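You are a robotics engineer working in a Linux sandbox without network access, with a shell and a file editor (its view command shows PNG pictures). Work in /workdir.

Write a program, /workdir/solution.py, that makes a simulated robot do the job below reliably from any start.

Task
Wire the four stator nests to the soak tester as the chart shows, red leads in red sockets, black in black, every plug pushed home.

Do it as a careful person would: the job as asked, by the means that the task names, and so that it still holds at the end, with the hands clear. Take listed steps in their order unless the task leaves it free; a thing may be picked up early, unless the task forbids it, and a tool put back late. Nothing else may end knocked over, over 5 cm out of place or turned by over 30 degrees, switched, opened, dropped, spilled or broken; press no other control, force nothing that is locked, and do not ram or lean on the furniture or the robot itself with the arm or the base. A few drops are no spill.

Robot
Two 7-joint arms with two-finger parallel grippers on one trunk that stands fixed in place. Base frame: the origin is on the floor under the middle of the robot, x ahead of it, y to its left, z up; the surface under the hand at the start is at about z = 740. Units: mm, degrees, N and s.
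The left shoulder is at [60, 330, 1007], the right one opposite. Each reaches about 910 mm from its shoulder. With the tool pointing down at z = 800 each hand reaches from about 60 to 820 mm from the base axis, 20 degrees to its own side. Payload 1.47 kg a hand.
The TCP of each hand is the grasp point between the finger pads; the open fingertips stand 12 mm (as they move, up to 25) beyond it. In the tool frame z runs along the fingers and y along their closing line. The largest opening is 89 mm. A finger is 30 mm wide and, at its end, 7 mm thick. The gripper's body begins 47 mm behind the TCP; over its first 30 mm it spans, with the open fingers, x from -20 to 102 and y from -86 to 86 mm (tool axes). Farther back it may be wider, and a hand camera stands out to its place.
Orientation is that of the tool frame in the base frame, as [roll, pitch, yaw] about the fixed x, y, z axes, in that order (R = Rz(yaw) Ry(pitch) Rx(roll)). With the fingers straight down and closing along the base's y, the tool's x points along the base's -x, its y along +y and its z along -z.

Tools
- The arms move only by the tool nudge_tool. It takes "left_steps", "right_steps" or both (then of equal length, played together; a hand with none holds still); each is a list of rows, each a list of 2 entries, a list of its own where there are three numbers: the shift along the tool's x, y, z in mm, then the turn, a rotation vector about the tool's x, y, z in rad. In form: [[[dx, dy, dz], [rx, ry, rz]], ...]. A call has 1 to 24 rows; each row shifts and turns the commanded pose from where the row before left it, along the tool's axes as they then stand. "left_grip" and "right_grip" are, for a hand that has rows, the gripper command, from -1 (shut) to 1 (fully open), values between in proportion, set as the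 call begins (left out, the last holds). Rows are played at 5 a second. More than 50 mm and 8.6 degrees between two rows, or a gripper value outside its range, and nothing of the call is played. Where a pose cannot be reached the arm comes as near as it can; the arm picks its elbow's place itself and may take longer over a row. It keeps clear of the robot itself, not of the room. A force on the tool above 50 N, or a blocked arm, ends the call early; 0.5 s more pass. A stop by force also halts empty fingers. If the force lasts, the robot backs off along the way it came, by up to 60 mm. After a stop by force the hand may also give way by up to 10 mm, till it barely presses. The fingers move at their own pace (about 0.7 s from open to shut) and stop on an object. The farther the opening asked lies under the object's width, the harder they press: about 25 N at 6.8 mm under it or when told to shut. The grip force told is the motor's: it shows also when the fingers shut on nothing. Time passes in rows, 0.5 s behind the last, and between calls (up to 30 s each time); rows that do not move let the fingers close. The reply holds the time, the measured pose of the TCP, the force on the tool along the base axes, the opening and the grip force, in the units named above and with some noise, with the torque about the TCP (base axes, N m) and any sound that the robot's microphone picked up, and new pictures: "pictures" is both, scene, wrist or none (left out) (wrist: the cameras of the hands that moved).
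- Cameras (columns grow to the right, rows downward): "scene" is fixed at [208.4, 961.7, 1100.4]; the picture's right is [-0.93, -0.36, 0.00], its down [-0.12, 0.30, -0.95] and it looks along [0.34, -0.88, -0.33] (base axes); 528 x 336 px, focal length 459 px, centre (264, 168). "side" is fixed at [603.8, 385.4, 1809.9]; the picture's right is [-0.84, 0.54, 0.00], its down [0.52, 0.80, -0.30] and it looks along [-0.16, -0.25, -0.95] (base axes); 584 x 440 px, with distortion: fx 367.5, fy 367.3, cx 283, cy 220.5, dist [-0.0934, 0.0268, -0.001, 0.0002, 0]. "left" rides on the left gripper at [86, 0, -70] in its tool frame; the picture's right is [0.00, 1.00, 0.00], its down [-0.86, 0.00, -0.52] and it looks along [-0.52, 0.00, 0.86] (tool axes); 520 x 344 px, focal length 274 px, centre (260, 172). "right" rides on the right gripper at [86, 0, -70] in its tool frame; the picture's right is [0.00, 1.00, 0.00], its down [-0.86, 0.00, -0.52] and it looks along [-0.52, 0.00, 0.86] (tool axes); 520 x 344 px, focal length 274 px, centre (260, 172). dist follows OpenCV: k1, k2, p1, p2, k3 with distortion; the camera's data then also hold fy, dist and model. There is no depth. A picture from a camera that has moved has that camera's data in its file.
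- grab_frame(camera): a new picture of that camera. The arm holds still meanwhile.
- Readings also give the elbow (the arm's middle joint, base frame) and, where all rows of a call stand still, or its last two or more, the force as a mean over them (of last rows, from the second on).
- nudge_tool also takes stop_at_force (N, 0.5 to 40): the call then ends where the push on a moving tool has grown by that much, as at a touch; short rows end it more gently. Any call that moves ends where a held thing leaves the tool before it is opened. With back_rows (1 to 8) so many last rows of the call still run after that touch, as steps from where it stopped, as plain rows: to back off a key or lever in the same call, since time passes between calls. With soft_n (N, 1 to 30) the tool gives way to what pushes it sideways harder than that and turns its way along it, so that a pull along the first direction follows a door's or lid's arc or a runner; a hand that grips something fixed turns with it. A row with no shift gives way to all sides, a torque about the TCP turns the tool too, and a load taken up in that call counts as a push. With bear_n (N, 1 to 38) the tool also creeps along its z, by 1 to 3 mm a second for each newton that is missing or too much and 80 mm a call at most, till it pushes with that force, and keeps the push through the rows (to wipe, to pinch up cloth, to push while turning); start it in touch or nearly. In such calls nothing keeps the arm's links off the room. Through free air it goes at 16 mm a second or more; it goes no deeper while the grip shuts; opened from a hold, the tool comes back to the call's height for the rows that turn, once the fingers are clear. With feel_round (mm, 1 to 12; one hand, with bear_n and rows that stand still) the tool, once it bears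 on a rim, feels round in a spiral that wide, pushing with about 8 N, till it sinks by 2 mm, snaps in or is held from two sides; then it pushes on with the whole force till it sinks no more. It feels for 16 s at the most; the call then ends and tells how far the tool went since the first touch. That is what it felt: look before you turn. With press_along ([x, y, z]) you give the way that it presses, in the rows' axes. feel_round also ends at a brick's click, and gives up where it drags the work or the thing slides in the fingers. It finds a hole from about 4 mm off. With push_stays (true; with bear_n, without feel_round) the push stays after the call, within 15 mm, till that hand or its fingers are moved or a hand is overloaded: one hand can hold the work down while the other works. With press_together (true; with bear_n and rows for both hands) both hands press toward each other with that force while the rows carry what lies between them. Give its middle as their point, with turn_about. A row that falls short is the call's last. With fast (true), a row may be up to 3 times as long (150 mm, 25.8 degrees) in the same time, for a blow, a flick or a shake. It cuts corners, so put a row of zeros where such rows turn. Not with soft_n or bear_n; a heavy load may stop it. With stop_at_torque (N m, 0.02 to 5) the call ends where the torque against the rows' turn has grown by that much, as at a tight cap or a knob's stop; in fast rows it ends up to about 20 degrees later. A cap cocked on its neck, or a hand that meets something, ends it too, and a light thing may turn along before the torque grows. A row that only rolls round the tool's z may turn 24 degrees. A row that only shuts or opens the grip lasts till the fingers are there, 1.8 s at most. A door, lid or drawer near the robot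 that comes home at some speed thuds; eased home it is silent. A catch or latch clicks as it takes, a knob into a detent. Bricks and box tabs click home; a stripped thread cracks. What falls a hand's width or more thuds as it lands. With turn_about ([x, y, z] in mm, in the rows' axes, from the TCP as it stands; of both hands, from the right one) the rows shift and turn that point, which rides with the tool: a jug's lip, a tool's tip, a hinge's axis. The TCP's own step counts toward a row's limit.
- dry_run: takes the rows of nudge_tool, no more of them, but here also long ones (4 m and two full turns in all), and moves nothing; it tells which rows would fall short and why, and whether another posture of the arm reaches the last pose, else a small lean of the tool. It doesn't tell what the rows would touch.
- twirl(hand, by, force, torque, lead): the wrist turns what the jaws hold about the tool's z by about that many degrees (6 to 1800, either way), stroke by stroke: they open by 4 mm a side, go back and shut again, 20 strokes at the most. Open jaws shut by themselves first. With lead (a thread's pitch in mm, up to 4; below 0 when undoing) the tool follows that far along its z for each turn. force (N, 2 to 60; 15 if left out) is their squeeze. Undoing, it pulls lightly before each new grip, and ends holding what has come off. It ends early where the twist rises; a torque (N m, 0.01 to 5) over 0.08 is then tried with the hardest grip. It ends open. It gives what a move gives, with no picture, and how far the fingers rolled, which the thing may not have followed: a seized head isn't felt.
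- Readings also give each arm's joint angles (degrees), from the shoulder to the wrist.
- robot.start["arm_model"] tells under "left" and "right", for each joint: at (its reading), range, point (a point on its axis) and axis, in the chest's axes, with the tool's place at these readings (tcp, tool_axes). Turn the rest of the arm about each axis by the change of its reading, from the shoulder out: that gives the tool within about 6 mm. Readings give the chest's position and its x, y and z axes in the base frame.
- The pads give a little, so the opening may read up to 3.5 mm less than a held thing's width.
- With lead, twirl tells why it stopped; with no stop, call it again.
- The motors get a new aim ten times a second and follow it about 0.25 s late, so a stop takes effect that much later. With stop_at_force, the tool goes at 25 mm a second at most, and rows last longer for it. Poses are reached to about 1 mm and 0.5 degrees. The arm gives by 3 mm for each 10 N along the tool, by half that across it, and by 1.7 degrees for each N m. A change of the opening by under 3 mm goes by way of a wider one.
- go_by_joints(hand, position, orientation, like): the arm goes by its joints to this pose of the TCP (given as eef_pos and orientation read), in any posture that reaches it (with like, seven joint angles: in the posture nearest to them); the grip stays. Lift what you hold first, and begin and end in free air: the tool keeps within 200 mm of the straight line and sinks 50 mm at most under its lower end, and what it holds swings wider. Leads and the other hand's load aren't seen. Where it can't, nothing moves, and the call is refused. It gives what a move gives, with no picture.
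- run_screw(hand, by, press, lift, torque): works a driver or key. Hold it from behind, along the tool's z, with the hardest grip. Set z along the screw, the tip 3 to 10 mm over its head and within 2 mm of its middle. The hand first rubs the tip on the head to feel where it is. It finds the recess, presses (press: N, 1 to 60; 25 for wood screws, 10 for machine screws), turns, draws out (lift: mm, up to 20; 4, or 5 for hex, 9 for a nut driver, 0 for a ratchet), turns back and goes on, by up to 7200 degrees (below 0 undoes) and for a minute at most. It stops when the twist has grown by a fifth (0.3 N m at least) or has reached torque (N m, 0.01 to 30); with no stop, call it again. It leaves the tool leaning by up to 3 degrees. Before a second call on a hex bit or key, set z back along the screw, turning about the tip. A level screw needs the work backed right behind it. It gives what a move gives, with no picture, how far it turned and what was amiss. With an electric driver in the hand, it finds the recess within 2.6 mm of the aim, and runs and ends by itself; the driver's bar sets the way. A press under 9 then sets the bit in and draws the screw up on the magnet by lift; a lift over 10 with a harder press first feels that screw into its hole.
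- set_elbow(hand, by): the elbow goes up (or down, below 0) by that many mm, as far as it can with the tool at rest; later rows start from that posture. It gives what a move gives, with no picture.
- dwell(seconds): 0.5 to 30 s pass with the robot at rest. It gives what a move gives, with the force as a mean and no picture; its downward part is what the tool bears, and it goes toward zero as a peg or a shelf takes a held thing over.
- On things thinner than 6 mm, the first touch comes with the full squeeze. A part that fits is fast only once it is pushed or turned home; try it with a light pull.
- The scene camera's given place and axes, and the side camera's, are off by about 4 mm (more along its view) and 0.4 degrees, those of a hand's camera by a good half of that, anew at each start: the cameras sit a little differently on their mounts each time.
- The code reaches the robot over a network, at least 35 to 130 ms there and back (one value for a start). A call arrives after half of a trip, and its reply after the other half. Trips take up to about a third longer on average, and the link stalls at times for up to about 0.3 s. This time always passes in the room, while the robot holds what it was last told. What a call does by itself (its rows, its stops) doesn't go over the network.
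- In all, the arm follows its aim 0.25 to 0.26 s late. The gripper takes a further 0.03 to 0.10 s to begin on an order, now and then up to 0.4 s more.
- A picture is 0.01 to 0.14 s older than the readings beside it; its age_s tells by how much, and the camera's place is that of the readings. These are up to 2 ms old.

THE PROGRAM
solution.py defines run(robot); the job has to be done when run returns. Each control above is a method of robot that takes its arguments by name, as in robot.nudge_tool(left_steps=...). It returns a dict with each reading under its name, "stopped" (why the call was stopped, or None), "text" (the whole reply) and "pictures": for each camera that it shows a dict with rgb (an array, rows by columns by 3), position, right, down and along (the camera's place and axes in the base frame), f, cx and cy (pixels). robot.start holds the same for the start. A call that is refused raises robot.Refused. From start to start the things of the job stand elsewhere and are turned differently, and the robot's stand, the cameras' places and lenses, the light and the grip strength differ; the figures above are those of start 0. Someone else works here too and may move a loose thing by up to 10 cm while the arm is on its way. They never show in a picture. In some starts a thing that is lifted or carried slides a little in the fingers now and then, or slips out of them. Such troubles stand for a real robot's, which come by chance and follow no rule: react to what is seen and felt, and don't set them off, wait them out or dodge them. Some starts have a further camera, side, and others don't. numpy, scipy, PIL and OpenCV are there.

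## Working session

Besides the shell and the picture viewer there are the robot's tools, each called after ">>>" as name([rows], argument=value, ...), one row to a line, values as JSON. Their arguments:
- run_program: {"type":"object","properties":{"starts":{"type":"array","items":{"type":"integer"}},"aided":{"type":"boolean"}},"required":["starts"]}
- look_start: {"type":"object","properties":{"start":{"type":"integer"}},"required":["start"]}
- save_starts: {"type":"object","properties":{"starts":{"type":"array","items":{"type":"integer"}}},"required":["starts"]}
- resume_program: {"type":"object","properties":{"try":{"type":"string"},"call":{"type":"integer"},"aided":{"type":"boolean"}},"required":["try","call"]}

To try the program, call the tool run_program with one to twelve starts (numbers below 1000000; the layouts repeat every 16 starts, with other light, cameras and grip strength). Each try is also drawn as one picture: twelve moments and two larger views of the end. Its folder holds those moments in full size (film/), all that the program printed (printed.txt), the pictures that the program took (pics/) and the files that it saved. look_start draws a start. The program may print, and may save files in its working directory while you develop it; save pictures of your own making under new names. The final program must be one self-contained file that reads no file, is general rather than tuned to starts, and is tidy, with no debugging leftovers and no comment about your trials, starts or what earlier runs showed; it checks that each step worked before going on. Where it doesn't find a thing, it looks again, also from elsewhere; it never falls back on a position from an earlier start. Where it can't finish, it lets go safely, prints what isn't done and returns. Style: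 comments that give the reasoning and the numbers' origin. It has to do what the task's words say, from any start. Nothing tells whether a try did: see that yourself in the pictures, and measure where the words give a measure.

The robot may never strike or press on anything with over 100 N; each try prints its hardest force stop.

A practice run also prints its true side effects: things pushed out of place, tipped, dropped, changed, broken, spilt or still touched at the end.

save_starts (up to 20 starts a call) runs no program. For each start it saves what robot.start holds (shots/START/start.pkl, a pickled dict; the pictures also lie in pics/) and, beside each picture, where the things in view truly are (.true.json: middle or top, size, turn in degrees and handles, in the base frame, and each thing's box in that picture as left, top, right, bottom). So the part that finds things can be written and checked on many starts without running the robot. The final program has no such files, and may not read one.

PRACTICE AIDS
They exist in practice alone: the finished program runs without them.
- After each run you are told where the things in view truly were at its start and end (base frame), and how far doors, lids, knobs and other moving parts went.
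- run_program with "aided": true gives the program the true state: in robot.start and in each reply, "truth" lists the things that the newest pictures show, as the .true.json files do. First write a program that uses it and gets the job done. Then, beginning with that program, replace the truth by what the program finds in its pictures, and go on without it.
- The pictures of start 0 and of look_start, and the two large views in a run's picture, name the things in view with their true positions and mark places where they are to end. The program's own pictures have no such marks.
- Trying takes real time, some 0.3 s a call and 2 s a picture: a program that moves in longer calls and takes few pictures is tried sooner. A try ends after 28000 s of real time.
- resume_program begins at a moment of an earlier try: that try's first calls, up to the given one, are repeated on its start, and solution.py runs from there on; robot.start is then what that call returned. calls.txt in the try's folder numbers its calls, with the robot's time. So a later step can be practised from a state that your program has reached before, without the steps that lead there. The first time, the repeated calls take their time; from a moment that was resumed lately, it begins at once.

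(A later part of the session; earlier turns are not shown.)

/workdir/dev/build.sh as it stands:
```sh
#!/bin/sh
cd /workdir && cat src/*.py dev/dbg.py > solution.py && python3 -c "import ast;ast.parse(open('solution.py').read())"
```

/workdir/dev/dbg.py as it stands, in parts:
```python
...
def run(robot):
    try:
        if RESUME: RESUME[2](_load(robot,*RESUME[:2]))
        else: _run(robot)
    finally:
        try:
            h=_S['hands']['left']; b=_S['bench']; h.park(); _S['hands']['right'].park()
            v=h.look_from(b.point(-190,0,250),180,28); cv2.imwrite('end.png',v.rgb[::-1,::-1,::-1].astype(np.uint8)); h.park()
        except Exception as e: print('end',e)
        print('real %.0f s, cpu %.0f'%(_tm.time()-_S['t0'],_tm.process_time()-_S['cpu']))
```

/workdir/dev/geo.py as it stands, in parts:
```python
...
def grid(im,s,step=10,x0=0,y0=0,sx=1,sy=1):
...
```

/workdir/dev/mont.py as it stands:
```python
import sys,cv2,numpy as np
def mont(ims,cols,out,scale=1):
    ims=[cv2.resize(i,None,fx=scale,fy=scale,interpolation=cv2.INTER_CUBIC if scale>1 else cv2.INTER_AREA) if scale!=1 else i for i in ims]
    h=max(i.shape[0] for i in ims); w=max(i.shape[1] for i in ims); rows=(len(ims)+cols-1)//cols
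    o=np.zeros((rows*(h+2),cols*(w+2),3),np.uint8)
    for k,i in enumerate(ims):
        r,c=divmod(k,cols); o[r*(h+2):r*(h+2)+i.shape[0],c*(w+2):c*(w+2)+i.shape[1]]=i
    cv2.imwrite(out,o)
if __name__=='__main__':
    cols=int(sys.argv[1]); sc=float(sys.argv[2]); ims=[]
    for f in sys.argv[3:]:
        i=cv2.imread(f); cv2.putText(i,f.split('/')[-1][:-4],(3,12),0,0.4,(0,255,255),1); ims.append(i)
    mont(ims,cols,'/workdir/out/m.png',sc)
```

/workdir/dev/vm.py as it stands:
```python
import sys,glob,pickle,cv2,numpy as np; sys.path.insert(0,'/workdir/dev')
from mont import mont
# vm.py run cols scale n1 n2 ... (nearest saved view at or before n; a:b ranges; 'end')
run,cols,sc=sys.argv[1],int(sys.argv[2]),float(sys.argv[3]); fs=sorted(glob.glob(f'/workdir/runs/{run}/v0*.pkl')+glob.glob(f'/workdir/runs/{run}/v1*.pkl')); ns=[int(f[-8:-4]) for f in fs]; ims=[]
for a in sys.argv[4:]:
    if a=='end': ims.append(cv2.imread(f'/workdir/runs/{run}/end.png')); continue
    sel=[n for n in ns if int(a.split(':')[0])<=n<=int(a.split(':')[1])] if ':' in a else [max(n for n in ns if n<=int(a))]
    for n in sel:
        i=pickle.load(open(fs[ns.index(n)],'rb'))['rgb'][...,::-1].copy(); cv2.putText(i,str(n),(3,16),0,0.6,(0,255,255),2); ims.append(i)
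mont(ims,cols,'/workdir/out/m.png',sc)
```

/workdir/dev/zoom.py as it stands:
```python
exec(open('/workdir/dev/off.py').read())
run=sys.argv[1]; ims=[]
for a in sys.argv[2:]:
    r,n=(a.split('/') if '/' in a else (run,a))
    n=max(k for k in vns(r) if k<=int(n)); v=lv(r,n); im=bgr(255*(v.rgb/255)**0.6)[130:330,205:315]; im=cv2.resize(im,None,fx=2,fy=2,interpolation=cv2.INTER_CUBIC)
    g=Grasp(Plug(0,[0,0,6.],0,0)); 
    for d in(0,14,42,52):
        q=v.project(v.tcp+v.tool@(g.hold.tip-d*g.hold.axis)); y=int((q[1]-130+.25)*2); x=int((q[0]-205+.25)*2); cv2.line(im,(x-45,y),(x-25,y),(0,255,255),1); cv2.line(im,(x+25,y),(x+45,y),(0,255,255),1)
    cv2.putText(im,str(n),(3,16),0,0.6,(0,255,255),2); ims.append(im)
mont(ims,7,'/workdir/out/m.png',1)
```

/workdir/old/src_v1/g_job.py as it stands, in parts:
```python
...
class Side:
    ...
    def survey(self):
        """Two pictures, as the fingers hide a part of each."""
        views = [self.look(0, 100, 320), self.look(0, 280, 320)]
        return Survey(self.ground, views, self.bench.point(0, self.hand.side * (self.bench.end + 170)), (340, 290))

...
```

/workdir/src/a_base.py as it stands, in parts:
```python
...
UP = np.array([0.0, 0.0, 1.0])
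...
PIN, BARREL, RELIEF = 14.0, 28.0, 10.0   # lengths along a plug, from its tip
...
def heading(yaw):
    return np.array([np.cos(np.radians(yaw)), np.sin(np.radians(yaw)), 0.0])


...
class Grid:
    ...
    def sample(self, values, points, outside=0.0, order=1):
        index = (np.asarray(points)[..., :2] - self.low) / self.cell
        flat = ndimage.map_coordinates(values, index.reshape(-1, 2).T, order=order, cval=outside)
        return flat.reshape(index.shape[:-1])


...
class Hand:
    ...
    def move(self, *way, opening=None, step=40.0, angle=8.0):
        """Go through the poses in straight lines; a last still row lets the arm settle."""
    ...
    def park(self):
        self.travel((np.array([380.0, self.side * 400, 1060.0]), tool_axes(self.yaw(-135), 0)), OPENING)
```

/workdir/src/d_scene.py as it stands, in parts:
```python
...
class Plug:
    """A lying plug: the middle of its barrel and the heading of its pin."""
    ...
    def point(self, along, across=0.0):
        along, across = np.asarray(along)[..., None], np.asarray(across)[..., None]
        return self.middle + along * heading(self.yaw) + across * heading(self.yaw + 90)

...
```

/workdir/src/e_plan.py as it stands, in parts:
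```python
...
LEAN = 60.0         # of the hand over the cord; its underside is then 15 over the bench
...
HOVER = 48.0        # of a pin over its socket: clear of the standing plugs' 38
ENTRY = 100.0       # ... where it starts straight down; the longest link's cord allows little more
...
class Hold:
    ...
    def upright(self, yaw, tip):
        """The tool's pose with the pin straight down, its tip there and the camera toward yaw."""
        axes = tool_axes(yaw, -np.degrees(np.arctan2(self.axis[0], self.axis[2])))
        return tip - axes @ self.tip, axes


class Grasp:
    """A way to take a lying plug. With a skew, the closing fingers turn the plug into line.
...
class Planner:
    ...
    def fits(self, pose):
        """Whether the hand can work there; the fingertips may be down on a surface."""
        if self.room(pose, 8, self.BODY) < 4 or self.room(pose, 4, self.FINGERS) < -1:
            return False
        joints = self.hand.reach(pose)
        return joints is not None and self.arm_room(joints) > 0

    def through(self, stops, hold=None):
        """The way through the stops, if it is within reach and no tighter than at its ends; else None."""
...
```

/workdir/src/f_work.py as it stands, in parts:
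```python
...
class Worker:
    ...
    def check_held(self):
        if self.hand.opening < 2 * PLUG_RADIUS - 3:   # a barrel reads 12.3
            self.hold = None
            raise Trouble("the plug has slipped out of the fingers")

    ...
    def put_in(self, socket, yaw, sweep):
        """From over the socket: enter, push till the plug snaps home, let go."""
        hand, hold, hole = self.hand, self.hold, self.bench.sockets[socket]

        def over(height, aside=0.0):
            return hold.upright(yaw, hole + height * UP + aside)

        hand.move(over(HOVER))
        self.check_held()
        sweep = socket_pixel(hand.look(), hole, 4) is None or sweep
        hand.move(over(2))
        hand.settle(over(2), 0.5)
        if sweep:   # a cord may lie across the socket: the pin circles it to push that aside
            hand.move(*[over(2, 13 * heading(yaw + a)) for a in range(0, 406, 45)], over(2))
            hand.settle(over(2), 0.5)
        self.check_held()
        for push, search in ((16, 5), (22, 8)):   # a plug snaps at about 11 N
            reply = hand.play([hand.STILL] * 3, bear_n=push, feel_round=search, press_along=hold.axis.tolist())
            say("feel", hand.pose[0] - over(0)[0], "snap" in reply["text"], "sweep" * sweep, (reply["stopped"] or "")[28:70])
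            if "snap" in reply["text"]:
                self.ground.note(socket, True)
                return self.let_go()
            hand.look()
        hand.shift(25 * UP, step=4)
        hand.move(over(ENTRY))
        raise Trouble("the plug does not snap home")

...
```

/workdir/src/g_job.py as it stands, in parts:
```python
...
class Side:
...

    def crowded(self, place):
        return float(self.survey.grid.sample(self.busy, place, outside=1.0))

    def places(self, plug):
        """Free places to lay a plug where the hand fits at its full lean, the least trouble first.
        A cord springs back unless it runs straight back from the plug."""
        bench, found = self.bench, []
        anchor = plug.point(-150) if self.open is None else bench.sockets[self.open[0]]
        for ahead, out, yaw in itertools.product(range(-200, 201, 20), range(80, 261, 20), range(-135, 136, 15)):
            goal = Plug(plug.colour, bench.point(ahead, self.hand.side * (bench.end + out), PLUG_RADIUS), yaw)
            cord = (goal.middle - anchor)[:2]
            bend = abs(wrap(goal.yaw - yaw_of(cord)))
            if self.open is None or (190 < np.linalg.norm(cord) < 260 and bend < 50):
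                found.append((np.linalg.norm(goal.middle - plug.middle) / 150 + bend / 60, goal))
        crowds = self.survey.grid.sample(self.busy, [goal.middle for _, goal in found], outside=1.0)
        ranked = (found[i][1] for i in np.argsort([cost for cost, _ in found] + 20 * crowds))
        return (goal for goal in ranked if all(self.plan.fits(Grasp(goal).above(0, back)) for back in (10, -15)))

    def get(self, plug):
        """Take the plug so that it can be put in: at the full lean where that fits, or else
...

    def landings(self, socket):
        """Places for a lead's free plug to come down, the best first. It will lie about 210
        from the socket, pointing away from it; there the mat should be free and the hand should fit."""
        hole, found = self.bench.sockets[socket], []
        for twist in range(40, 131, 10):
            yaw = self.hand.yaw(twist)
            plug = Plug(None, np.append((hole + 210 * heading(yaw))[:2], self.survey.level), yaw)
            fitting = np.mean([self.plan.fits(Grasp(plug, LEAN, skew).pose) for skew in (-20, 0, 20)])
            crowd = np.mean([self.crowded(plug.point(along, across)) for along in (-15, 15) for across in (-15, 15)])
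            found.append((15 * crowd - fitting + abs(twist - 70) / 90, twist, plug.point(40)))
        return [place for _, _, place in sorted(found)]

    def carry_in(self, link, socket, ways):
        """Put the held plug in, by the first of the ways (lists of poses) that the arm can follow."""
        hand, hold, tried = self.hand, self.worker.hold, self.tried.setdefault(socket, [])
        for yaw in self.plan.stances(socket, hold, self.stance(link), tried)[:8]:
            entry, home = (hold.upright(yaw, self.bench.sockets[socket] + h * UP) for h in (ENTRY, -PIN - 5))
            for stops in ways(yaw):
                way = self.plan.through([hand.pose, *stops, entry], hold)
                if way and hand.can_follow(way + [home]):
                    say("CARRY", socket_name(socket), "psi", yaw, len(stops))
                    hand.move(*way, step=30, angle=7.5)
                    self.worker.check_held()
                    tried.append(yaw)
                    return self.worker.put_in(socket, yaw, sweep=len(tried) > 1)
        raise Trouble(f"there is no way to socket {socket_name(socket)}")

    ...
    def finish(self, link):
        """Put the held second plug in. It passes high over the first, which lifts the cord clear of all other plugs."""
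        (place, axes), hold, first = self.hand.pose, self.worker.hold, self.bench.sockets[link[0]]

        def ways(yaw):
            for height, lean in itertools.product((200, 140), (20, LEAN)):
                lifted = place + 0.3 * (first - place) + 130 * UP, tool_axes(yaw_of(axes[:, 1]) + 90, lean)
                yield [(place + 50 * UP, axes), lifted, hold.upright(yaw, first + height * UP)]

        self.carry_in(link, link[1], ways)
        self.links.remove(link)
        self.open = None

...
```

View /workdir/out/m.png

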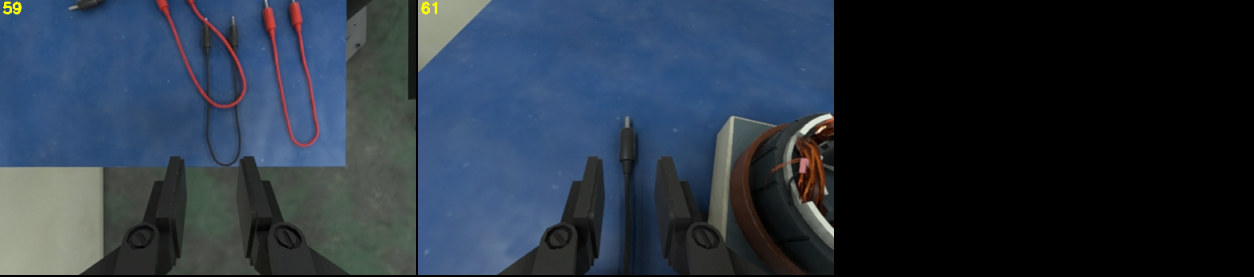

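```bash
cd /workdir; python3 - <<'E'
p='src/g_job.py'; s=open(p).read()
a=s.index("    def landings("); b=s.index("    def carry_in(")
s=s[:a]+'''    def landings(self, socket):
        """Places for a lead's free plug to come down on its pin, the best first. It will then lie
        pointing away from the socket; there the mat should be free and the hand should fit."""
        hole, found = self.bench.sockets[socket], []
        for twist, distance in itertools.product(range(40, 131, 10), (225, 250)):
            yaw = self.hand.yaw(twist)
            plug = Plug(None, np.append((hole + distance * heading(yaw))[:2], self.survey.level), yaw)
            fitting = np.mean([self.plan.fits(Grasp(plug, LEAN, skew).pose) for skew in (-20, 0, 20)])
            crowd = self.crowded(plug.point([-15, -15, 20, 20], [-15, 15, -15, 15])).mean()
            found.append((15 * crowd - fitting + abs(twist - 75) / 90 + distance / 500, plug.point(30)))
        return [place for _, place in sorted(found, key=lambda landing: landing[0])]

'''+s[b:]
s=s.replace('''    def crowded(self, place):
        return float(self.survey.grid.sample(self.busy, place, outside=1.0))''','''    def crowded(self, places):
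        return self.survey.grid.sample(self.busy, places, outside=1.0)''')
s=s.replace("crowds = self.survey.grid.sample(self.busy, [goal.middle for _, goal in found], outside=1.0)","crowds = self.crowded([goal.middle for _, goal in found])")
s=s.replace('''            entry, home = (hold.upright(yaw, self.bench.sockets[socket] + h * UP) for h in (ENTRY, -PIN - 5))
            for stops in ways(yaw):
                way = self.plan.through([hand.pose, *stops, entry], hold)''','''            hover, home = (hold.upright(yaw, self.bench.sockets[socket] + h * UP) for h in (HOVER, -PIN - 5))
            for stops in ways(yaw):
                way = self.plan.through([hand.pose, *stops, hover], hold)''')
s=s.replace('''        (place, axes), hold, first = self.hand.pose, self.worker.hold, self.bench.sockets[link[0]]
''','''        (place, axes), hold = self.hand.pose, self.worker.hold
        first, second = (self.bench.sockets[socket] for socket in link)
''')
s=s.replace('''                yield [(place + 50 * UP, axes), lifted, hold.upright(yaw, first + height * UP)]''','''                yield [(place + 50 * UP, axes), lifted,
                       hold.upright(yaw, first + height * UP), hold.upright(yaw, second + ENTRY * UP)]''')
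s=s.replace("(190 < np.linalg.norm(cord) < 260 and bend < 50)","(200 < np.linalg.norm(cord) < 270 and bend < 50)")
open(p,'w').write(s)
p='src/f_work.py'; s=open(p).read()
s=s.replace('''        hand.move(over(HOVER))
        self.check_held()
        sweep =''','''        sweep =''')
open(p,'w').write(s)
p='dev/dbg.py'; s=open(p).read()
s=s.replace("; h.park()\n        except Exception as e","""
            T=h.link.now.get('truth')
            if T:
                P=[t for t in T if t['name'].endswith(' plug')]; out=''
                for r in (1,0):
                    for c in range(8):
                        q=[t for t in P if np.hypot(*(np.array(t['centre'][:2])-b.sockets[r,c][:2]))<5]
                        out+=' '+(q[0]['name'][0]+'%d'%(q[0]['centre'][2]-782) if q else '--')
                    out+=' |'
                print('TRUTH',out)
            h.park()
        except Exception as e""")
open(p,'w').write(s)
E
dev/build.sh; ls runs/011_start7
```

```text
calls.txt
film
film.png
pics
printed.txt
solution.py
v0032.pkl
x00_scene.png
x01_scene.png
x02_scene.png
x03_scene.png
x04_scene.png
x05_scene.png
x06_scene.png
x07_scene.png
x08_scene.png
x09_left.png
```

>>> run_program(starts=[7,9], aided=true)

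```text
start 7: the program ran to its end; ended at 1186 s after 901 calls; force stops 0; side effects: none; picture: runs/012_start7/film.png
truly, at the start (base frame, mm): red lead middle [373.0, 327.0, 742.0]; red plug middle [413.0, 225.0, 746.0], turned -149.0 degrees; red plug middle [445.0, 245.0, 746.0], turned -149.0 degrees; black lead middle [416.0, -432.0, 743.0]; black plug middle [418.0, -322.0, 746.0], turned -17.0 degrees; black plug middle [455.0, -329.0, 746.0], turned 177.0 degrees; red lead middle [487.0, -401.0, 743.0]; red plug middle [497.0, -292.0, 746.0], turned 172.0 degrees; red plug middle [534.0, -302.0, 746.0], turned -160.0 degrees; black lead middle [511.0, 371.0, 743.0]; black plug middle [496.0, 263.0, 746.0], turned 175.0 degrees; black plug middle [534.0, 264.0, 746.0], turned 12.0 degrees; red lead middle [675.0, 364.0, 743.0]; red plug middle [607.0, 278.0, 746.0], turned -23.0 degrees; red plug middle [641.0, 260.0, 746.0], turned 87.0 degrees; black lead middle [628.0, -415.0, 743.0]
truly, at the end (base frame, mm): red lead middle [583.0, 46.0, 810.0]; red plug middle [617.0, -53.0, 782.0], turned 146.0 degrees; red plug middle [504.0, 143.0, 782.0], turned -177.0 degrees; black lead middle [595.0, -111.0, 805.0]; black plug middle [504.0, -199.0, 782.0], turned 172.0 degrees; black plug middle [617.0, -3.0, 782.0], turned 87.0 degrees; red lead middle [604.0, -58.0, 822.0]; red plug middle [504.0, -151.0, 782.0], turned 174.0 degrees; red plug middle [617.0, 45.0, 782.0], turned 15.0 degrees; black lead middle [563.0, -8.0, 795.0]; black plug middle [617.0, -101.0, 782.0], turned 173.0 degrees; black plug middle [504.0, 95.0, 782.0], turned 178.0 degrees; red lead middle [604.0, 68.0, 802.0]; red plug middle [617.0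, 143.0, 782.0], turned -179.0 degrees; red plug middle [504.0, 45.0, 782.0], turned -150.0 degrees; black lead middle [568.0, -391.0, 751.0]
 8 0.95
[559 730] touch 0.1
[562 731] slip 1.0 0.21 12.3
[564 732] CARRY red B psi 170.0 4
[574 755] feel [-0.5, 0.9, -15.5] True  ): it sank and bears again, or is held fro
[586 765] TAKE [418.0, -323.0] 79 skew 0 clutter 0.0
[588 769] close [0.2, 0.5, 0.0] 0 0.92
[592 774] touch 0.1
[595 777] slip 0.75 0.41 12.4
[597 778] SPREAD [549.0, -450.0] -80 top [406.0, -299.0, 1170.0]
[600 784] CARRY black 4 psi 170.0 0
[605 795] feel [-0.0, -0.1, -16.3] True  ): it sank and bears again, or is held fro
[615 805] loose [(239, np.float64(0.89), 0.65)] of 2
[616 805] TAKE [576.0, -426.0] -67 skew 0 clutter 0.0
[619 814] close [1.0, -0.5, 0.0] -1 0.93
[622 819] touch 0.1
[625 821] slip -1.0 0.19 11.9
[627 822] CARRY black B psi 170.0 4
[633 840] feel [-0.2, 0.3, -15.5] True  ): it sank and bears again, or is held fro
[645 851] TAKE [630.0, -321.0] 108 skew 0 clutter 0.19
[647 854] close [-1.1, 1.0, 0.0] 1 0.83
[651 859] touch 7.0
[655 862] close [0.5, -0.3, 0.0] 0 0.82
[659 868] touch 0.2
[662 870] slip 3.25 0.89 12.5
[666 873] slip -0.5 0.86 12.6
[668 874] SPREAD [713.0, -462.0] -70 top [642.0, -290.0, 1170.0]
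[671 880] CARRY black D psi 160.0 0
[676 905] feel [0.6, -1.6, -17.0] False  
[678 922] feel [-1.8, -2.3, -16.8] False  
[681 926] TROUBLE the plug does not snap home
[690 943] touch 3.0
[710 963] TAKE [684.0, -429.0] -6 skew 0 clutter 0.0
[712 968] close [1.8, -0.8, 0.0] 2 0.92
[716 974] touch 0.1
[719 976] slip -1.5 0.19 12.4
[720 977] TROUBLE the lead cannot be lifted
[724 988] touch 0.9
[744 1006] TAKE [667.0, -436.0] -53 skew 0 clutter 0.0
[746 1013] close [0.2, -2.5, 0.0] -1 0.88
[749 1018] touch 0.0
[752 1021] slip -2.25 0.19 12.5
[756 1024] slip -0.5 0.2 12.5
[757 1025] TROUBLE the lead cannot be lifted
[784 1042] FETCH [674.0, -436.0] -41 20 0 to [661.0, -439.0] -45.0
[786 1048] close [-1.7, -0.3, 0.0] -1 0.91
[792 1056] touch -0.0
[797 1061] touch 1.0
[804 1069] slip -0.5 0.19 12.4
[805 1070] TROUBLE the lead cannot be lifted
[810 1080] touch 0.4
[830 1098] TAKE [646.0, -437.0] -72 skew 0 clutter 0.0
[833 1106] close [-0.7, -2.2, 0.0] -1 0.94
[838 1111] TROUBLE the right hand does not get to its place
[857 1126] FETCH [645.0, -437.0] -73 20 0 to [641.0, -439.0] -75.0
[860 1134] close [-0.7, -0.3, 0.0] -1 0.97
[862 1138] touch 0.1
[867 1144] touch 1.0
[876 1153] slip 0.0 0.2 12.5
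[877 1154] TROUBLE the lead cannot be lifted
[883 1165] touch 0.8
not done: black D to black 3
TRUTH  r0 -- r0 b0 r0 b0 -- -- | r0 b0 r0 -- -- -- r0 b0 |
real 2213 s, cpu 75

start 9: the program crashed; ended at 1157 s after 888 calls; force stops 0; side effects: none; picture: runs/012_start9/film.png
truly, at the start (base frame, mm): red lead middle [383.0, 462.0, 743.0]; red plug middle [385.0, 352.0, 746.0], turned 17.0 degrees; red plug middle [422.0, 360.0, 746.0], turned 127.0 degrees; black lead middle [410.0, -320.0, 743.0]; black plug middle [371.0, -218.0, 746.0], turned 5.0 degrees; black plug middle [408.0, -211.0, 746.0], turned -161.0 degrees; red lead middle [498.0, -346.0, 743.0]; red plug middle [463.0, -243.0, 746.0], turned -164.0 degrees; red plug middle [500.0, -237.0, 746.0], turned -137.0 degrees; black lead middle [487.0, 492.0, 743.0]; black plug middle [472.0, 384.0, 746.0], turned 174.0 degrees; black plug middle [510.0, 385.0, 746.0], turned 149.0 degrees; red lead middle [508.0, 417.0, 746.0]; red plug middle [541.0, 316.0, 746.0], turned 37.0 degrees; red plug middle [576.0, 331.0, 746.0], turned -160.0 degrees; black lead middle [594.0, -337.0, 743.0]
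truly, at the end (base frame, mm): red lead middle [525.0, 148.0, 799.0]; red plug middle [567.0, 47.0, 782.0], turned 157.0 degrees; red plug middle [454.0, 243.0, 782.0], turned -159.0 degrees; black lead middle [410.0, -320.0, 743.0]; black plug middle [371.0, -218.0, 746.0], turned 5.0 degrees; black plug middle [408.0, -211.0, 746.0], turned -161.0 degrees; red lead middle [498.0, -346.0, 743.0]; red plug middle [463.0, -243.0, 746.0], turned -164.0 degrees; red plug middle [500.0, -237.0, 746.0], turned -137.0 degrees; black lead middle [537.0, 104.0, 810.0]; black plug middle [567.0, -1.0, 782.0], turned 146.0 degrees; black plug middle [454.0, 195.0, 782.0], turned -176.0 degrees; red lead middle [544.0, 163.0, 801.0]; red plug middle [454.0, 145.0, 782.0], turned 109.0 degrees; red plug middle [567.0, 243.0, 782.0], turned 155.0 degrees; black lead middle [529.0, -25.0, 798.0]
recent call last):
  File "solution.py", line 1313, in wire
    self.step(failures)
    ~~~~~~~~~^^^^^^^^^^
  File "solution.py", line 1413, in _s
    return _step(self,*a)
  File "solution.py", line 1301, in step
    self.look_about(wide=failures > 0)
    ~~~~~~~~~~~~~~~^^^^^^^^^^^^^^^^^^^
  File "solution.py", line 1105, in look_about
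    self.survey = Survey(self.ground, [self.look(*place) for place in places], middle, (350, 260))
                                       ~~~~~~~~~^^^^^^^^
  File "solution.py", line 1098, in look
    self.worker.rise()
    ~~~~~~~~~~~~~~~~^^
  File "solution.py", line 924, in rise
    self.hand.move((goal, axes))
    ~~~~~~~~~~~~~~^^^^^^^^^^^^^^
  File "solution.py", line 313, in move
    raise Trouble(f"the {self.name} hand fell short of its aim")
<run_path>.Trouble: the right hand fell short of its aim

During handling of the above exception, another exception occurred:

Traceback (most recent call last):
  File "solution.py", line 1319, in wire
    self.put_away()
    ~~~~~~~~~~~~~^^
  File "solution.py", line 1298, in put_away
    worker.let_go()
    ~~~~~~~~~~~~~^^
  File "solution.py", line 1041, in let_go
    hand.move((place + 25 * UP - 15 * axes[:, 2], axes), (place + 60 * UP - 25 * axes[:, 2], axes))
    ~~~~~~~~~^^^^^^^^^^^^^^^^^^^^^^^^^^^^^^^^^^^^^^^^^^^^^^^^^^^^^^^^^^^^^^^^^^^^^^^^^^^^^^^^^^^^^^
  File "solution.py", line 313, in move
    raise Trouble(f"the {self.name} hand fell short of its aim")
<run_path>.Trouble: the right hand fell short of its aim

During handling of the above exception, another exception occurred:

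Traceback (most recent call last):
  File "solution.py", line 1428, in run
    else: _run(robot)
          ~~~~^^^^^^^
  File "solution.py", line 1370, in run
    side.wire()
    ~~~~~~~~~^^
  File "solution.py", line 1322, in wire
    self.worker.let_go()
    ~~~~~~~~~~~~~~~~~~^^
  File "solution.py", line 1041, in let_go
    hand.move((place + 25 * UP - 15 * axes[:, 2], axes), (place + 60 * UP - 25 * axes[:, 2], axes))
    ~~~~~~~~~^^^^^^^^^^^^^^^^^^^^^^^^^^^^^^^^^^^^^^^^^^^^^^^^^^^^^^^^^^^^^^^^^^^^^^^^^^^^^^^^^^^^^^
  File "solution.py", line 313, in move
    raise Trouble(f"the {self.name} hand fell short of its aim")
<run_path>.Trouble: the right hand fell short of its aim
```

```bash
cd /workdir; cat > dev/pp.py <<'E'
import sys,re
# compact print of a run's printed.txt; optional call range
run=sys.argv[1]; a,b=(int(sys.argv[2]),int(sys.argv[3])) if len(sys.argv)>3 else (0,99999)
out=''
for l in open(f'/workdir/runs/{run}/printed.txt'):
    l=l.rstrip().replace('np.float64','').replace('.0,',',').replace('.0]',']').replace('): it sank and bears again, or is held fro','').replace('the commanded pose is now the measured one','')
    m=re.match(r'\[(\d+) (\d+)\] (\S+)(.*)',l)
    if not m:
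        if not l.startswith(' '): out+='\n'+l[:160]
        continue
    n,t,k,r=m.groups()
    if not a<=int(n)<=b: continue
    if k=='close':
        v=[float(x) for x in re.findall(r'-?[\d.]+',r)]
        if abs(v[0])+abs(v[1])>5 or abs(v[3])>6 or v[4]<0.7: out+=' close'+r
    elif k=='touch':
        if abs(float(r))>1.5: out+=' touch'+r
    elif k=='slip': out+=' s'+r.split()[0]+('/'+r.split()[2] if abs(float(r.split()[2])-12.3)>0.6 else '')
    elif k in('TAKE','FETCH','TROUBLE','PULL','!!'): out+=f'\n{n} {k}'+r.replace(' skew 0','').replace(' clutter 0.0 ',' ').replace('clutter','cl')[:150]
    elif k=='loose':
        if r.count('((')+r.count(', (')>1 or '[]' in r: out+=f'\n{n} loose'+r
    elif k=='SPREAD': out+=' SP'+r.split('top')[0]
    elif k=='CARRY': out+=' >'+r[:-2]
    elif k=='feel': out+=f' f{n}'+r.replace('True','ok').rstrip()
    else: out+=f' {k}'+r
print(out)
E
python3 dev/pp.py 012_start7 0 700; python3 dev/pp.py 012_start9 | head -70
```

```text
the chart says A to 2, B to 4, C to 1, D to 3
62 TAKE [608, 279] -118 cl 0.0 s-1.5 SP [713, 406] 70  > red A psi -180.0 f79 [-0.1, -0.1, -15.3] ok  : it sank and bears again, or is held from
90 TAKE [702, 434] 74 cl 0.0 s-1.25 > red 2 psi 150.0 f112 [-0.4, 0.2, -15.3] ok  : it sank and bears again, or is held from
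124 TAKE [534, 265] -87 cl 0.0 s-1.25 SP [553, 370] 80  > black 1 psi -180.0 f146 [0.2, 0.1, -15.4] ok  : it sank and bears again, or is held from
158 FETCH [555, 323] 105 20 0 to [561, 343] 75.0 s3.75 s4.25 s3.25 s-0.25 > black C psi -160.0 f201 [-0.4, -1, -15.4] ok  : it sank and bears again, or is held from
212 TAKE [445, 247] -59 cl 0.0 s-0.25 SP [591, 382] 70  > red 1 psi -170.0 f232 [-0.1, 0.3, -15.7] ok  : it sank and bears again, or is held from
244 FETCH [560, 334] 115 20 0 to [561, 363] 75.0 s6.0 s1.0 > red C psi -170.0 f273 [-0.3, -0.5, -16.2] ok  : it sank and bears again, or is held from
284 TAKE [751, 217] -93 skew 15 cl 0.01 s-1.25
292 TROUBLE the lead cannot be lifted
310 FETCH [761, 216] -84 40 15 to [741, 223] -90.0 s1.5 SP [568, 370] 100  > black A psi 170.0 f341 [-0.1, -0.1, -15.3] ok  : it sank and bears again, or is held from
353 FETCH [600, 329] 122 20 0 to [621, 363] 90.0 s-4.5 s-4.25 s-1.5 > black 2 psi 170.0 f388 [-0.3, -0.6, -15.7] ok  : it sank and bears again, or is held from
421 TAKE [766, -256] 56 cl 0.0 s0.25 SP [704, -391] -70  > red D psi -170.0 f442 [-0.3, 0, -16.8] ok
453 TAKE [760, -406] -61 skew 15 cl 0.01 touch 4.7 touch 20.2
467 TROUBLE a finger comes down on something
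486 FETCH [764, -405] -66 20 0 to [701, -399] -60.0 s1.0 > red 3 psi -150.0 f514 [-0.1, 0.3, -15.4] ok
526 TAKE [497, -294] 75 cl 0.0 s-0.75 SP [553, -427] -80  > red 4 psi 170.0 f542 [-0.7, 0.1, -16] ok
553 TAKE [560, -378] -114 skew 15 cl 0.02 close [0.5, -1, 0] 8 0.95 s1.0 > red B psi 170.0 f574 [-0.5, 0.9, -15.5] ok
586 TAKE [418, -323] 79 cl 0.0 s0.75 SP [549, -450] -80  > black 4 psi 170.0 f605 [-0, -0.1, -16.3] ok
616 TAKE [576, -426] -67 cl 0.0 s-1.0 > black B psi 170.0 f633 [-0.2, 0.3, -15.5] ok
645 TAKE [630, -321] 108 cl 0.19 touch 7.0 s3.25 s-0.5 SP [713, -462] -70  > black D psi 160.0 f676 [0.6, -1.6, -17] False f678 [-1.8, -2.3, -16.8] False
681 TROUBLE the plug does not snap home touch 3.0
not done: black D to black 3
TRUTH  r0 -- r0 b0 r0 b0 -- -- | r0 b0 r0 -- -- -- r0 b0 |
real 2213 s, cpu 75

the chart says A to 2, B to 4, C to 1, D to 3
64 TAKE [641, 339] -59 cl 0.0 s0.0 SP [654, 435] 70  > black A psi 160.0 f85 [0.1, -0.1, -15.7] ok  : it sank and bears again, or is held from
97 TAKE [667, 473] 74 cl 0.0 s-2.25 s-0.25 > black 2 psi 150.0 f122 [0.9, 0.1, -14.8] ok  : it sank and bears again, or is held from
134 TAKE [574, 333] -66 cl 0.0 s1.0 SP [663, 506] 70  > red A psi 160.0 f155 [0.1, -0.1, -16.2] ok  : it sank and bears again, or is held from
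167 TAKE [655, 464] 86 skew -15 cl 0.01
172 TROUBLE the left hand was stopped: stopped in row 2 (left hand): the arm was blocked (forearm on something outside); 
191 FETCH [655, 464] 86 20 0 to [650, 463] 75.0 s1.25 > red 2 psi 150.0 f221 [0.8, -0.1, -15.7] ok  : it sank and bears again, or is held from
233 TAKE [510, 387] -88 cl 0.0 s-3.5 s0.75 SP [454, 475] 90  > black 1 psi -180.0 f256 [0.4, -0.3, -16.9] ok  : it sank and bears again, or is held from
268 TAKE [478, 430] 111 cl 0.0 touch 14.2 touch 15.2
290 TROUBLE a finger comes down on something
309 FETCH [478, 430] 111 20 0 to [470, 443] 90.0 s0.75 > black C psi -170.0 f342 [0.3, -0.5, -16.2] ok  : it sank and bears again, or is held from
353 TAKE [421, 362] -79 cl 0.0 s-1.25 SP [541, 483] 70  > red 1 psi -170.0 f377 [0.5, 1, -16] ok  : it sank and bears again, or is held from
388 TAKE [517, 438] 111 cl 0.0 s1.5 > red C psi -170.0 f406 [0.5, 0.2, -19] ok  : it sank and bears again, or is held from
440 TAKE [675, -210] 76 cl 0.0 s1.0 SP [654, -291] -70  > red D psi -150.0 f463 [-0.1, 0.5, -16.6] ok
474 loose [] of 2
474 TROUBLE the lead's other plug is not seen within reach
489 PULL OUT
503 !! heard: pop SP [654, -291] -70  > red D psi -180.0 f518 [0, 0.6, -15.4] ok sweep
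529 loose [] of 2
529 TROUBLE the lead's other plug is not seen within reach
545 PULL OUT
560 !! heard: pop SP [654, -291] -70  > red D psi -150.0 f578 [-0.5, -0.2, -15] ok sweep
591 FETCH [615, -229] -53 20 0 to [630, -260] -45.0 touch 12.5 touch 12.1
605 TROUBLE a finger comes down on something
625 FETCH [615, -229] -53 20 0 to [630, -260] -45.0 touch 12.2 touch 12.3
642 TROUBLE a finger comes down on something
662 FETCH [615, -229] -53 20 0 to [630, -260] -45.0 touch 12.4 touch 12.3
678 TROUBLE a finger comes down on something
696 PULL OUT
704 !! heard: pop SP [654, -291] -70  > red D psi -180.0 f722 [-0.2, 0.7, -15] ok sweep
735 FETCH [604, -215] -54 40 0 to [630, -260] -45.0 touch 3.2
742 TROUBLE the fingers do not close well on the plug (0.0 mm)
759 PULL OUT
768 !! heard: pop SP [663, -315] -70  > red D psi 150.0
785 TROUBLE the plug has slipped out of the fingers
803 TAKE [593, -232] 107 cl 0.0 s-0.75 SP [663, -363] -70  > black D psi -150.0 f821 [1, 0.5, -14.1] ok
834 FETCH [651, -310] -96 20 0 to [650, -320] -75.0 s2.25 s1.5 > black 3 psi -150.0 f868 [0.5, 0.3, -14.9] ok
871 !! right hand out of reach, approached as far as the arm can: row 3 (row 3: joint 1, 7 at its end (1 is at the shoulder); short by 33.0 mm and 1.0 degre
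872 TROUBLE the right hand fell short of its aim
874 !! right hand out of reach, approached as far as the arm can: row 1 (row 1: joint 1, 7 at its end (1 is at the shoulder); short by 29.0 mm and 0.0 degre
875 TROUBLE again the right hand fell short of its aim
877 !! right hand out of reach, approached as far as the arm can: row 1 (row 1: joint 1, 7 at its end (1 is at the shoulder); short by 30.0 mm and 0.0 degre
TRUTH  r0 -- -- -- r0 b0 -- -- | r0 b0 r0 -- -- -- -- -- |
real 2063 s, cpu 70
Traceback (most recent call last):
<run_path>.Trouble: the right hand fell short of its aim

During handling of the above exception, another exception occurred:

Traceback (most recent call last):
<run_path>.Trouble: the right hand fell short of its aim

During handling of the above exception, another exception occurred:

Traceback (most recent call last):
<run_path>.Trouble: the right hand fell short of its aim
```

```bash
cd /workdir; python3 dev/vm.py 012_start7 3 0.8 673 677 679 end
```

```text
(no output)
```

View /workdir/out/m.png

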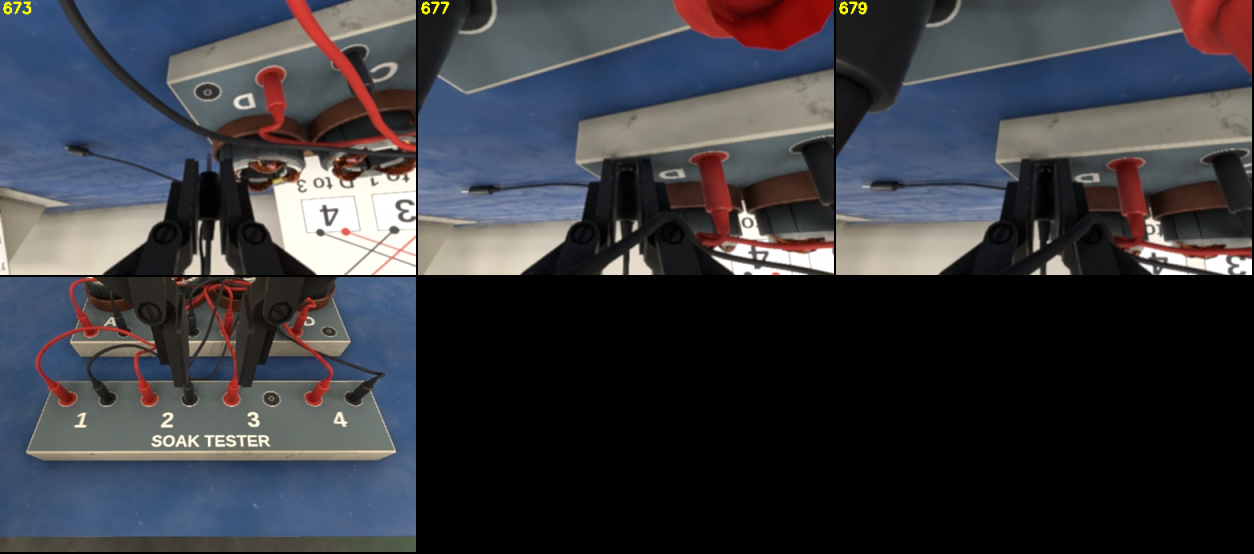

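```bash
cd /workdir; L(){ awk -v a=$2 -v b=$3 '$1>=a && $1<=b' runs/$1/log.txt | sed 's/the commanded pose is now the measured one//; s/\.0\([],]\)/\1/g; s/nudge //' | cut -c1-${4:-230}; echo; }; L 012_start7 668 681; L 012_start9 166 174; L 012_start9 267 290; L 012_start9 860 878; L 012_start7 290 293 330;  L 012_start7 719 721 330
```

```text
668 dry ok
669 877.1 r n=11 [642.7, -289.5, 1170.4] [-179.9, -60.2, 80] F[0, 0, 0] w12.6 J[-10, 20, -10, 77, 63, 96, -100] 
670 880.2 r n=13 [734.4, -424.1, 1168.6] [179.7, -59.8, 60.1] F[-0.3, 0.1, 0] w12.6 J[-19, 36, -13, 54, 67, 89, -90] 
671 dry ok
672 885.0 r n=19 [596.6, -191.1, 864.6] [180, 29.8, 160.2] F[-0.1, 0.9, 0.1] w12.6 J[51, 16, -35, 128, -31, 18, -113] 
674 886.2 r n=3 [596.9, -192.5, 818.7] [-180, 29.7, 160.1] F[-0.2, -0.1, 0.1] w12.6 J[50, 23, -35, 128, -32, 11, -110] 
675 887.2 r n=2 [598.1, -191.5, 817.8] [-179.9, 29.7, 160.2] F[0.1, -0.6, -0.8] w12.6 J[50, 23, -35, 128, -32, 11, -110] 
676 905.3 r n=3 [598.4, -193.4, 799.1] [179.2, 31.9, 160.2] F[6.6, 3.2, 3.4] w12.6 J[52, 27, -39, 129, -38, 5, -103] 
678 922.2 r n=3 [596, -194.1, 799.3] [-179.2, 30.9, 165.9] F[-2.1, 1.5, 13.4] w12.6 J[47, 25, -34, 129, -41, 4, -106] 
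680 924.4 r n=8 [595.3, -196.4, 817.1] [-178.3, 30.7, 166.3] F[0.4, 0.9, -0.9] w12.6 J[46, 22, -32, 129, -41, 8, -109] 
681 925.8 r n=4 [598, -191.5, 916.1] [180, 29.8, 160.1] F[0.3, -0.2, -0.6] w12.6 J[44, 8, -27, 126, -33, 27, -115] 

167 dry ok
168 216.2 l n=24 [634.3, 404.5, 800.3] [179.1, -60, 72.2] F[0.4, 0.7, 0.8] w31.0 J[42, 79, -54, 66, 170, -50, -78] 
169 216.9 l n=1 [634.5, 405.4, 800.7] [179.1, -60, 72.1] F[1, 0.1, -0.4] w31.0 J[43, 79, -54, 67, 170, -50, -78] 
171 218.5 l n=4 [655.4, 445.9, 789.2] [178.4, -60.2, 72.2] F[-1.3, 0, -1.1] w31.0 J[34, 78, -45, 62, 158, -49, -72] 
172 219.6 l n=2 [655.2, 444.8, 789.6] [178, -60.2, 72.7] F[-0.4, -0.2, -0.3] w31.0 J[34, 78, -45, 62, 157, -49, -72] stopped in row 2 (left hand): the arm was blocked (forearm on something outside); 
173 220.4 l n=1 [655.8, 443.8, 789.9] [178.4, -60.3, 72.2] F[0.6, -0.7, -0.8] w28.5 J[34, 78, -44, 62, 157, -49, -72] 
174 221.9 l n=4 [645.9, 423.7, 860] [178.6, -60.1, 72] F[0.2, 0, -0.5] w28.5 J[36, 66, -40, 69, 149, -53, -72] 

268 dry ok
269 351.2 l n=24 [498.4, 418.5, 953.7] [-179.5, -54.4, 70.4] F[-0.2, -0.1, 0.2] w28.7 J[13, 22, 8, 117, 114, -66, -46] 
270 353.9 l n=11 [493.6, 389.3, 815.6] [-179.6, -60.6, 110.6] F[0.4, 0.9, -0.4] w28.7 J[23, 68, -14, 68, 146, -86, -40] 
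272 355.3 l n=3 [486.3, 412.3, 780.4] [179.4, -59.2, 112.1] F[0.3, 0.8, -0.6] w28.7 J[21, 69, -13, 71, 146, -81, -38] 
273 356.2 l n=2 [486.4, 412.3, 782.7] [-180, -60, 111.3] F[-0.8, -0.2, -0.3] w28.7 J[21, 70, -13, 71, 145, -82, -38] 
274 357.2 l n=2 [485.9, 412, 781.9] [179.7, -59.9, 111.8] F[-0.4, 0.2, 0.5] w28.7 J[21, 70, -13, 71, 145, -82, -38] 
275 358.1 l n=2 [486.2, 412.2, 781] [179.2, -59.7, 112.2] F[-0.6, -0.3, 0.2] w28.7 J[21, 70, -13, 71, 145, -81, -38] 
276 359.1 l n=2 [486.5, 412.6, 781.4] [179.3, -59.9, 111.8] F[-0.2, -0.5, 0.1] w28.7 J[21, 70, -13, 71, 145, -81, -38] 
277 360.4 l n=8 [490, 411.4, 779.5] [178, -59.4, 112.9] F[0.9, -0.3, -0.1] w28.7 J[21, 70, -13, 70, 145, -81, -37] stopped in row 4 (left hand): the arm was blocked (forearm on something outside); 
278 361.1 l n=1 [488.7, 412.4, 779.7] [178.1, -59.5, 112.9] F[-0.2, 0.1, 1.1] w28.7 J[21, 70, -13, 71, 145, -81, -37] 
279 362.0 l n=1 [488.2, 412.8, 790.7] [178.3, -59.6, 112.8] F[-0.5, -0.1, -0.5] w28.7 J[21, 68, -13, 72, 145, -81, -38] 
280 363.0 l n=2 [495.4, 388.3, 815.9] [-179.7, -59.9, 111] F[0.1, -0.3, 0] w28.7 J[21, 68, -12, 68, 145, -87, -40] 
282 364.3 l n=3 [487.1, 413.1, 780.8] [179.5, -59.6, 111.6] F[-0.1, 0.6, 0.1] w28.7 J[20, 69, -12, 71, 144, -81, -37] 
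283 365.3 l n=2 [485.8, 413, 781.7] [179, -60, 112.3] F[-1.2, 1.2, -0.5] w28.7 J[20, 69, -12, 72, 144, -82, -37] 
284 366.2 l n=2 [483.8, 412.5, 780.1] [179.9, -59.7, 111.7] F[0.1, 0.2, 0] w28.7 J[20, 69, -12, 72, 144, -82, -37] 
285 367.2 l n=2 [483.9, 411.8, 781.8] [-179, -59.9, 110.7] F[0.5, -0.2, 0.1] w28.7 J[20, 70, -11, 71, 144, -82, -38] 
286 368.1 l n=2 [485.9, 413, 781.6] [178.9, -60, 112.6] F[0.6, 0.4, 0] w28.7 J[20, 70, -12, 71, 144, -82, -37] 
287 369.1 l n=8 [488.8, 412.1, 780.5] [178.2, -59.6, 113] F[1.8, 0.8, -1.7] w28.7 J[20, 70, -11, 71, 144, -82, -36] stopped in row 3 (left hand): the arm was blocked (forearm on something outside); 
288 369.9 l n=1 [489, 411.6, 780.3] [178.2, -59.6, 113] F[0.1, 0.4, 0.7] w28.7 J[20, 70, -11, 71, 144, -82, -36] 
289 370.6 l n=1 [488.2, 413.2, 790.9] [178.2, -59.6, 113] F[1.1, -0.3, 0.2] w28.7 J[20, 68, -11, 72, 143, -82, -37] 
290 371.6 l n=2 [493.8, 388.2, 815.3] [-179.7, -60, 110.7] F[0.2, 0, -0.1] w28.7 J[21, 67, -10, 69, 143, -87, -39] 

860 1121.8 r n=24 [550.3, -116.6, 1012.1] [179.2, 27.9, -163.9] F[1.4, -0.8, -0.4] w12.5 J[28, -7, -3, 127, -6, 32, -168] 
861 1124.9 r n=12 [432.1, -11.3, 865.6] [179.8, 29.8, -150.2] F[0.2, 0.6, -1.1] w12.5 J[77, 2, -40, 146, -34, 4, -139] 
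863 1126.1 r n=3 [435.4, -11.9, 819.3] [-179.8, 30.1, -149.9] F[0.1, 0.1, -0.2] w12.5 J[76, 13, -40, 146, -32, -7, -138] 
864 1127.1 r n=2 [437.1, -11, 819.8] [179.8, 29.8, -150.1] F[-0.4, 0.5, 0.3] w12.5 J[72, 13, -36, 145, -31, -6, -139] 
865 1128.0 r n=2 [436.1, -13, 819.7] [179.8, 29.8, -150.1] F[-0.7, -0.3, -0.3] w12.5 J[73, 13, -37, 146, -32, -6, -139] 
866 1129.0 r n=2 [435.6, -11.1, 820.4] [-179.7, 30.1, -149.9] F[-0.9, 0.4, -0.1] w12.5 J[76, 13, -40, 146, -32, -7, -138] 
867 1129.9 r n=2 [435.5, -11, 820.4] [-179.7, 30.1, -149.9] F[0.4, 0.7, 0.1] w12.5 J[76, 13, -40, 146, -32, -7, -138] 
868 1134.2 r n=3 [436.3, -11.3, 803.1] [-179.6, 32.7, -149.8] F[1.2, 0.5, -0.4] w12.5 J[83, 20, -46, 147, -29, -15, -138] heard: snap | stopped in row 3 (right hand): it sank and bears again, or is held from two sides; 
869 1135.2 r n=1 [436.3, -11.4, 803] [-179.6, 32.7, -149.8] F[0.2, 0, 0.2] w28.2 J[83, 20, -46, 147, -29, -15, -138] 
870 1136.7 r n=4 [424.8, -18.4, 883.3] [-179.7, 32.7, -149.8] F[0.4, 0.2, 0.1] w28.2 J[163, 5, -126, 149, -32, 2, -140] 
871 1138.0 r n=4 [426.6, -14.7, 947.5] [-179, 32.5, -149.8] F[-0.4, 0.5, -0.6] w28.2 J[176, 17, -133, 146, 11, 14, -174] right hand out of reach, approached as far as the arm can: row 3 (row 3: joint 1, 7 at its end (1 is at the s
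872 1138.7 go_by r n=0 [426.4, -14.4, 947.7] [-178.9, 32.5, -149.8] F[-0.3, 0, 0.1] w28.2 J[176, 17, -133, 146, 11, 14, -174] 
873 1139.5 r n=1 [426.4, -14.4, 947.6] [-178.9, 32.5, -149.8] F[0.1, 1.1, 0.2] w28.2 J[176, 17, -133, 146, 11, 14, -174] 
874 1140.2 r n=4 [425.8, -14.1, 955.9] [-178.5, 32.6, -150] F[-1.4, -0.1, 0.5] w28.2 J[176, 18, -132, 146, 13, 16, -175] right hand out of reach, approached as far as the arm can: row 1 (row 1: joint 1, 7 at its end (1 is at the s
875 1141.0 go_by r n=0 [425.6, -14, 955.8] [-178.6, 32.6, -150] F[0.4, 0.1, -0.1] w28.2 J[176, 18, -132, 146, 13, 16, -175] 
876 1141.7 r n=1 [425.6, -14, 955.7] [-178.6, 32.5, -150] F[-0.3, 0.5, 0.1] w28.2 J[176, 18, -132, 146, 13, 16, -175] 
877 1142.5 r n=4 [424.3, -13.7, 964.6] [-178.2, 32.9, -150.3] F[-0.5, 0.3, -1] w28.2 J[176, 20, -132, 145, 14, 17, -175] right hand out of reach, approached as far as the arm can: row 1 (row 1: joint 1, 7 at its end (1 is at the s
878 1143.2 go_by r n=0 [424.3, -13.6, 964.5] [-178.2, 32.9, -150.2] F[0.7, 0.3, 0.3] w28.2 J[176, 20, -132, 145, 14, 17, -175] 

290 377.9 l n=1 [747.8, 235.9, 766.2] [-179.8, -60.1, -79.3] F[-1.1, 0.2, -0.1] w12.2 J[8, 67, -29, 66, 91, 83, -128] 
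292 378.9 l n=2 [748.2, 236.3, 797.3] [-179.8, -60.1, -79.4] F[-0.5, 0.9, -0.1] w12.2 J[8, 64, -29, 68, 90, 84, -126] 
293 381.2 l n=1 [748.1, 236.3, 796.8] [-179.8, -60.1, -79.3] F[0.6, -0.4, 0.1] w28.1 J[8, 64, -29, 68, 90, 84, -126] 

720 976.7 r n=2 [667.4, -429.4, 795.7] [179.6, -60.3, -3.9] F[0.6, -0.6, 0.5] w12.4 J[19, 34, -29, 119, 164, 32, -153] 
721 dry ok
```

```bash
cd /workdir; python3 dev/zoom.py 012_start7 662 666 673 677 679 630; cp out/m.png out/a.png; python3 dev/vm.py 012_start9 3 0.8 171 272 472 474 589 596; python3 -c "
import cv2,numpy as np
a=cv2.imread('out/a.png');b=cv2.imread('out/m.png');a=cv2.resize(a,None,fx=b.shape[1]/a.shape[1],fy=b.shape[1]/a.shape[1]);cv2.imwrite('out/m.png',np.vstack([a,b]))"
```

```text
Traceback (most recent call last):
  File "/workdir/dev/zoom.py", line 6, in <module>
    g=Grasp(Plug(0,[0,0,6.],0,0));
            ~~~~^^^^^^^^^^^^^^^^
TypeError: Plug.__init__() takes 4 positional arguments but 5 were given
```

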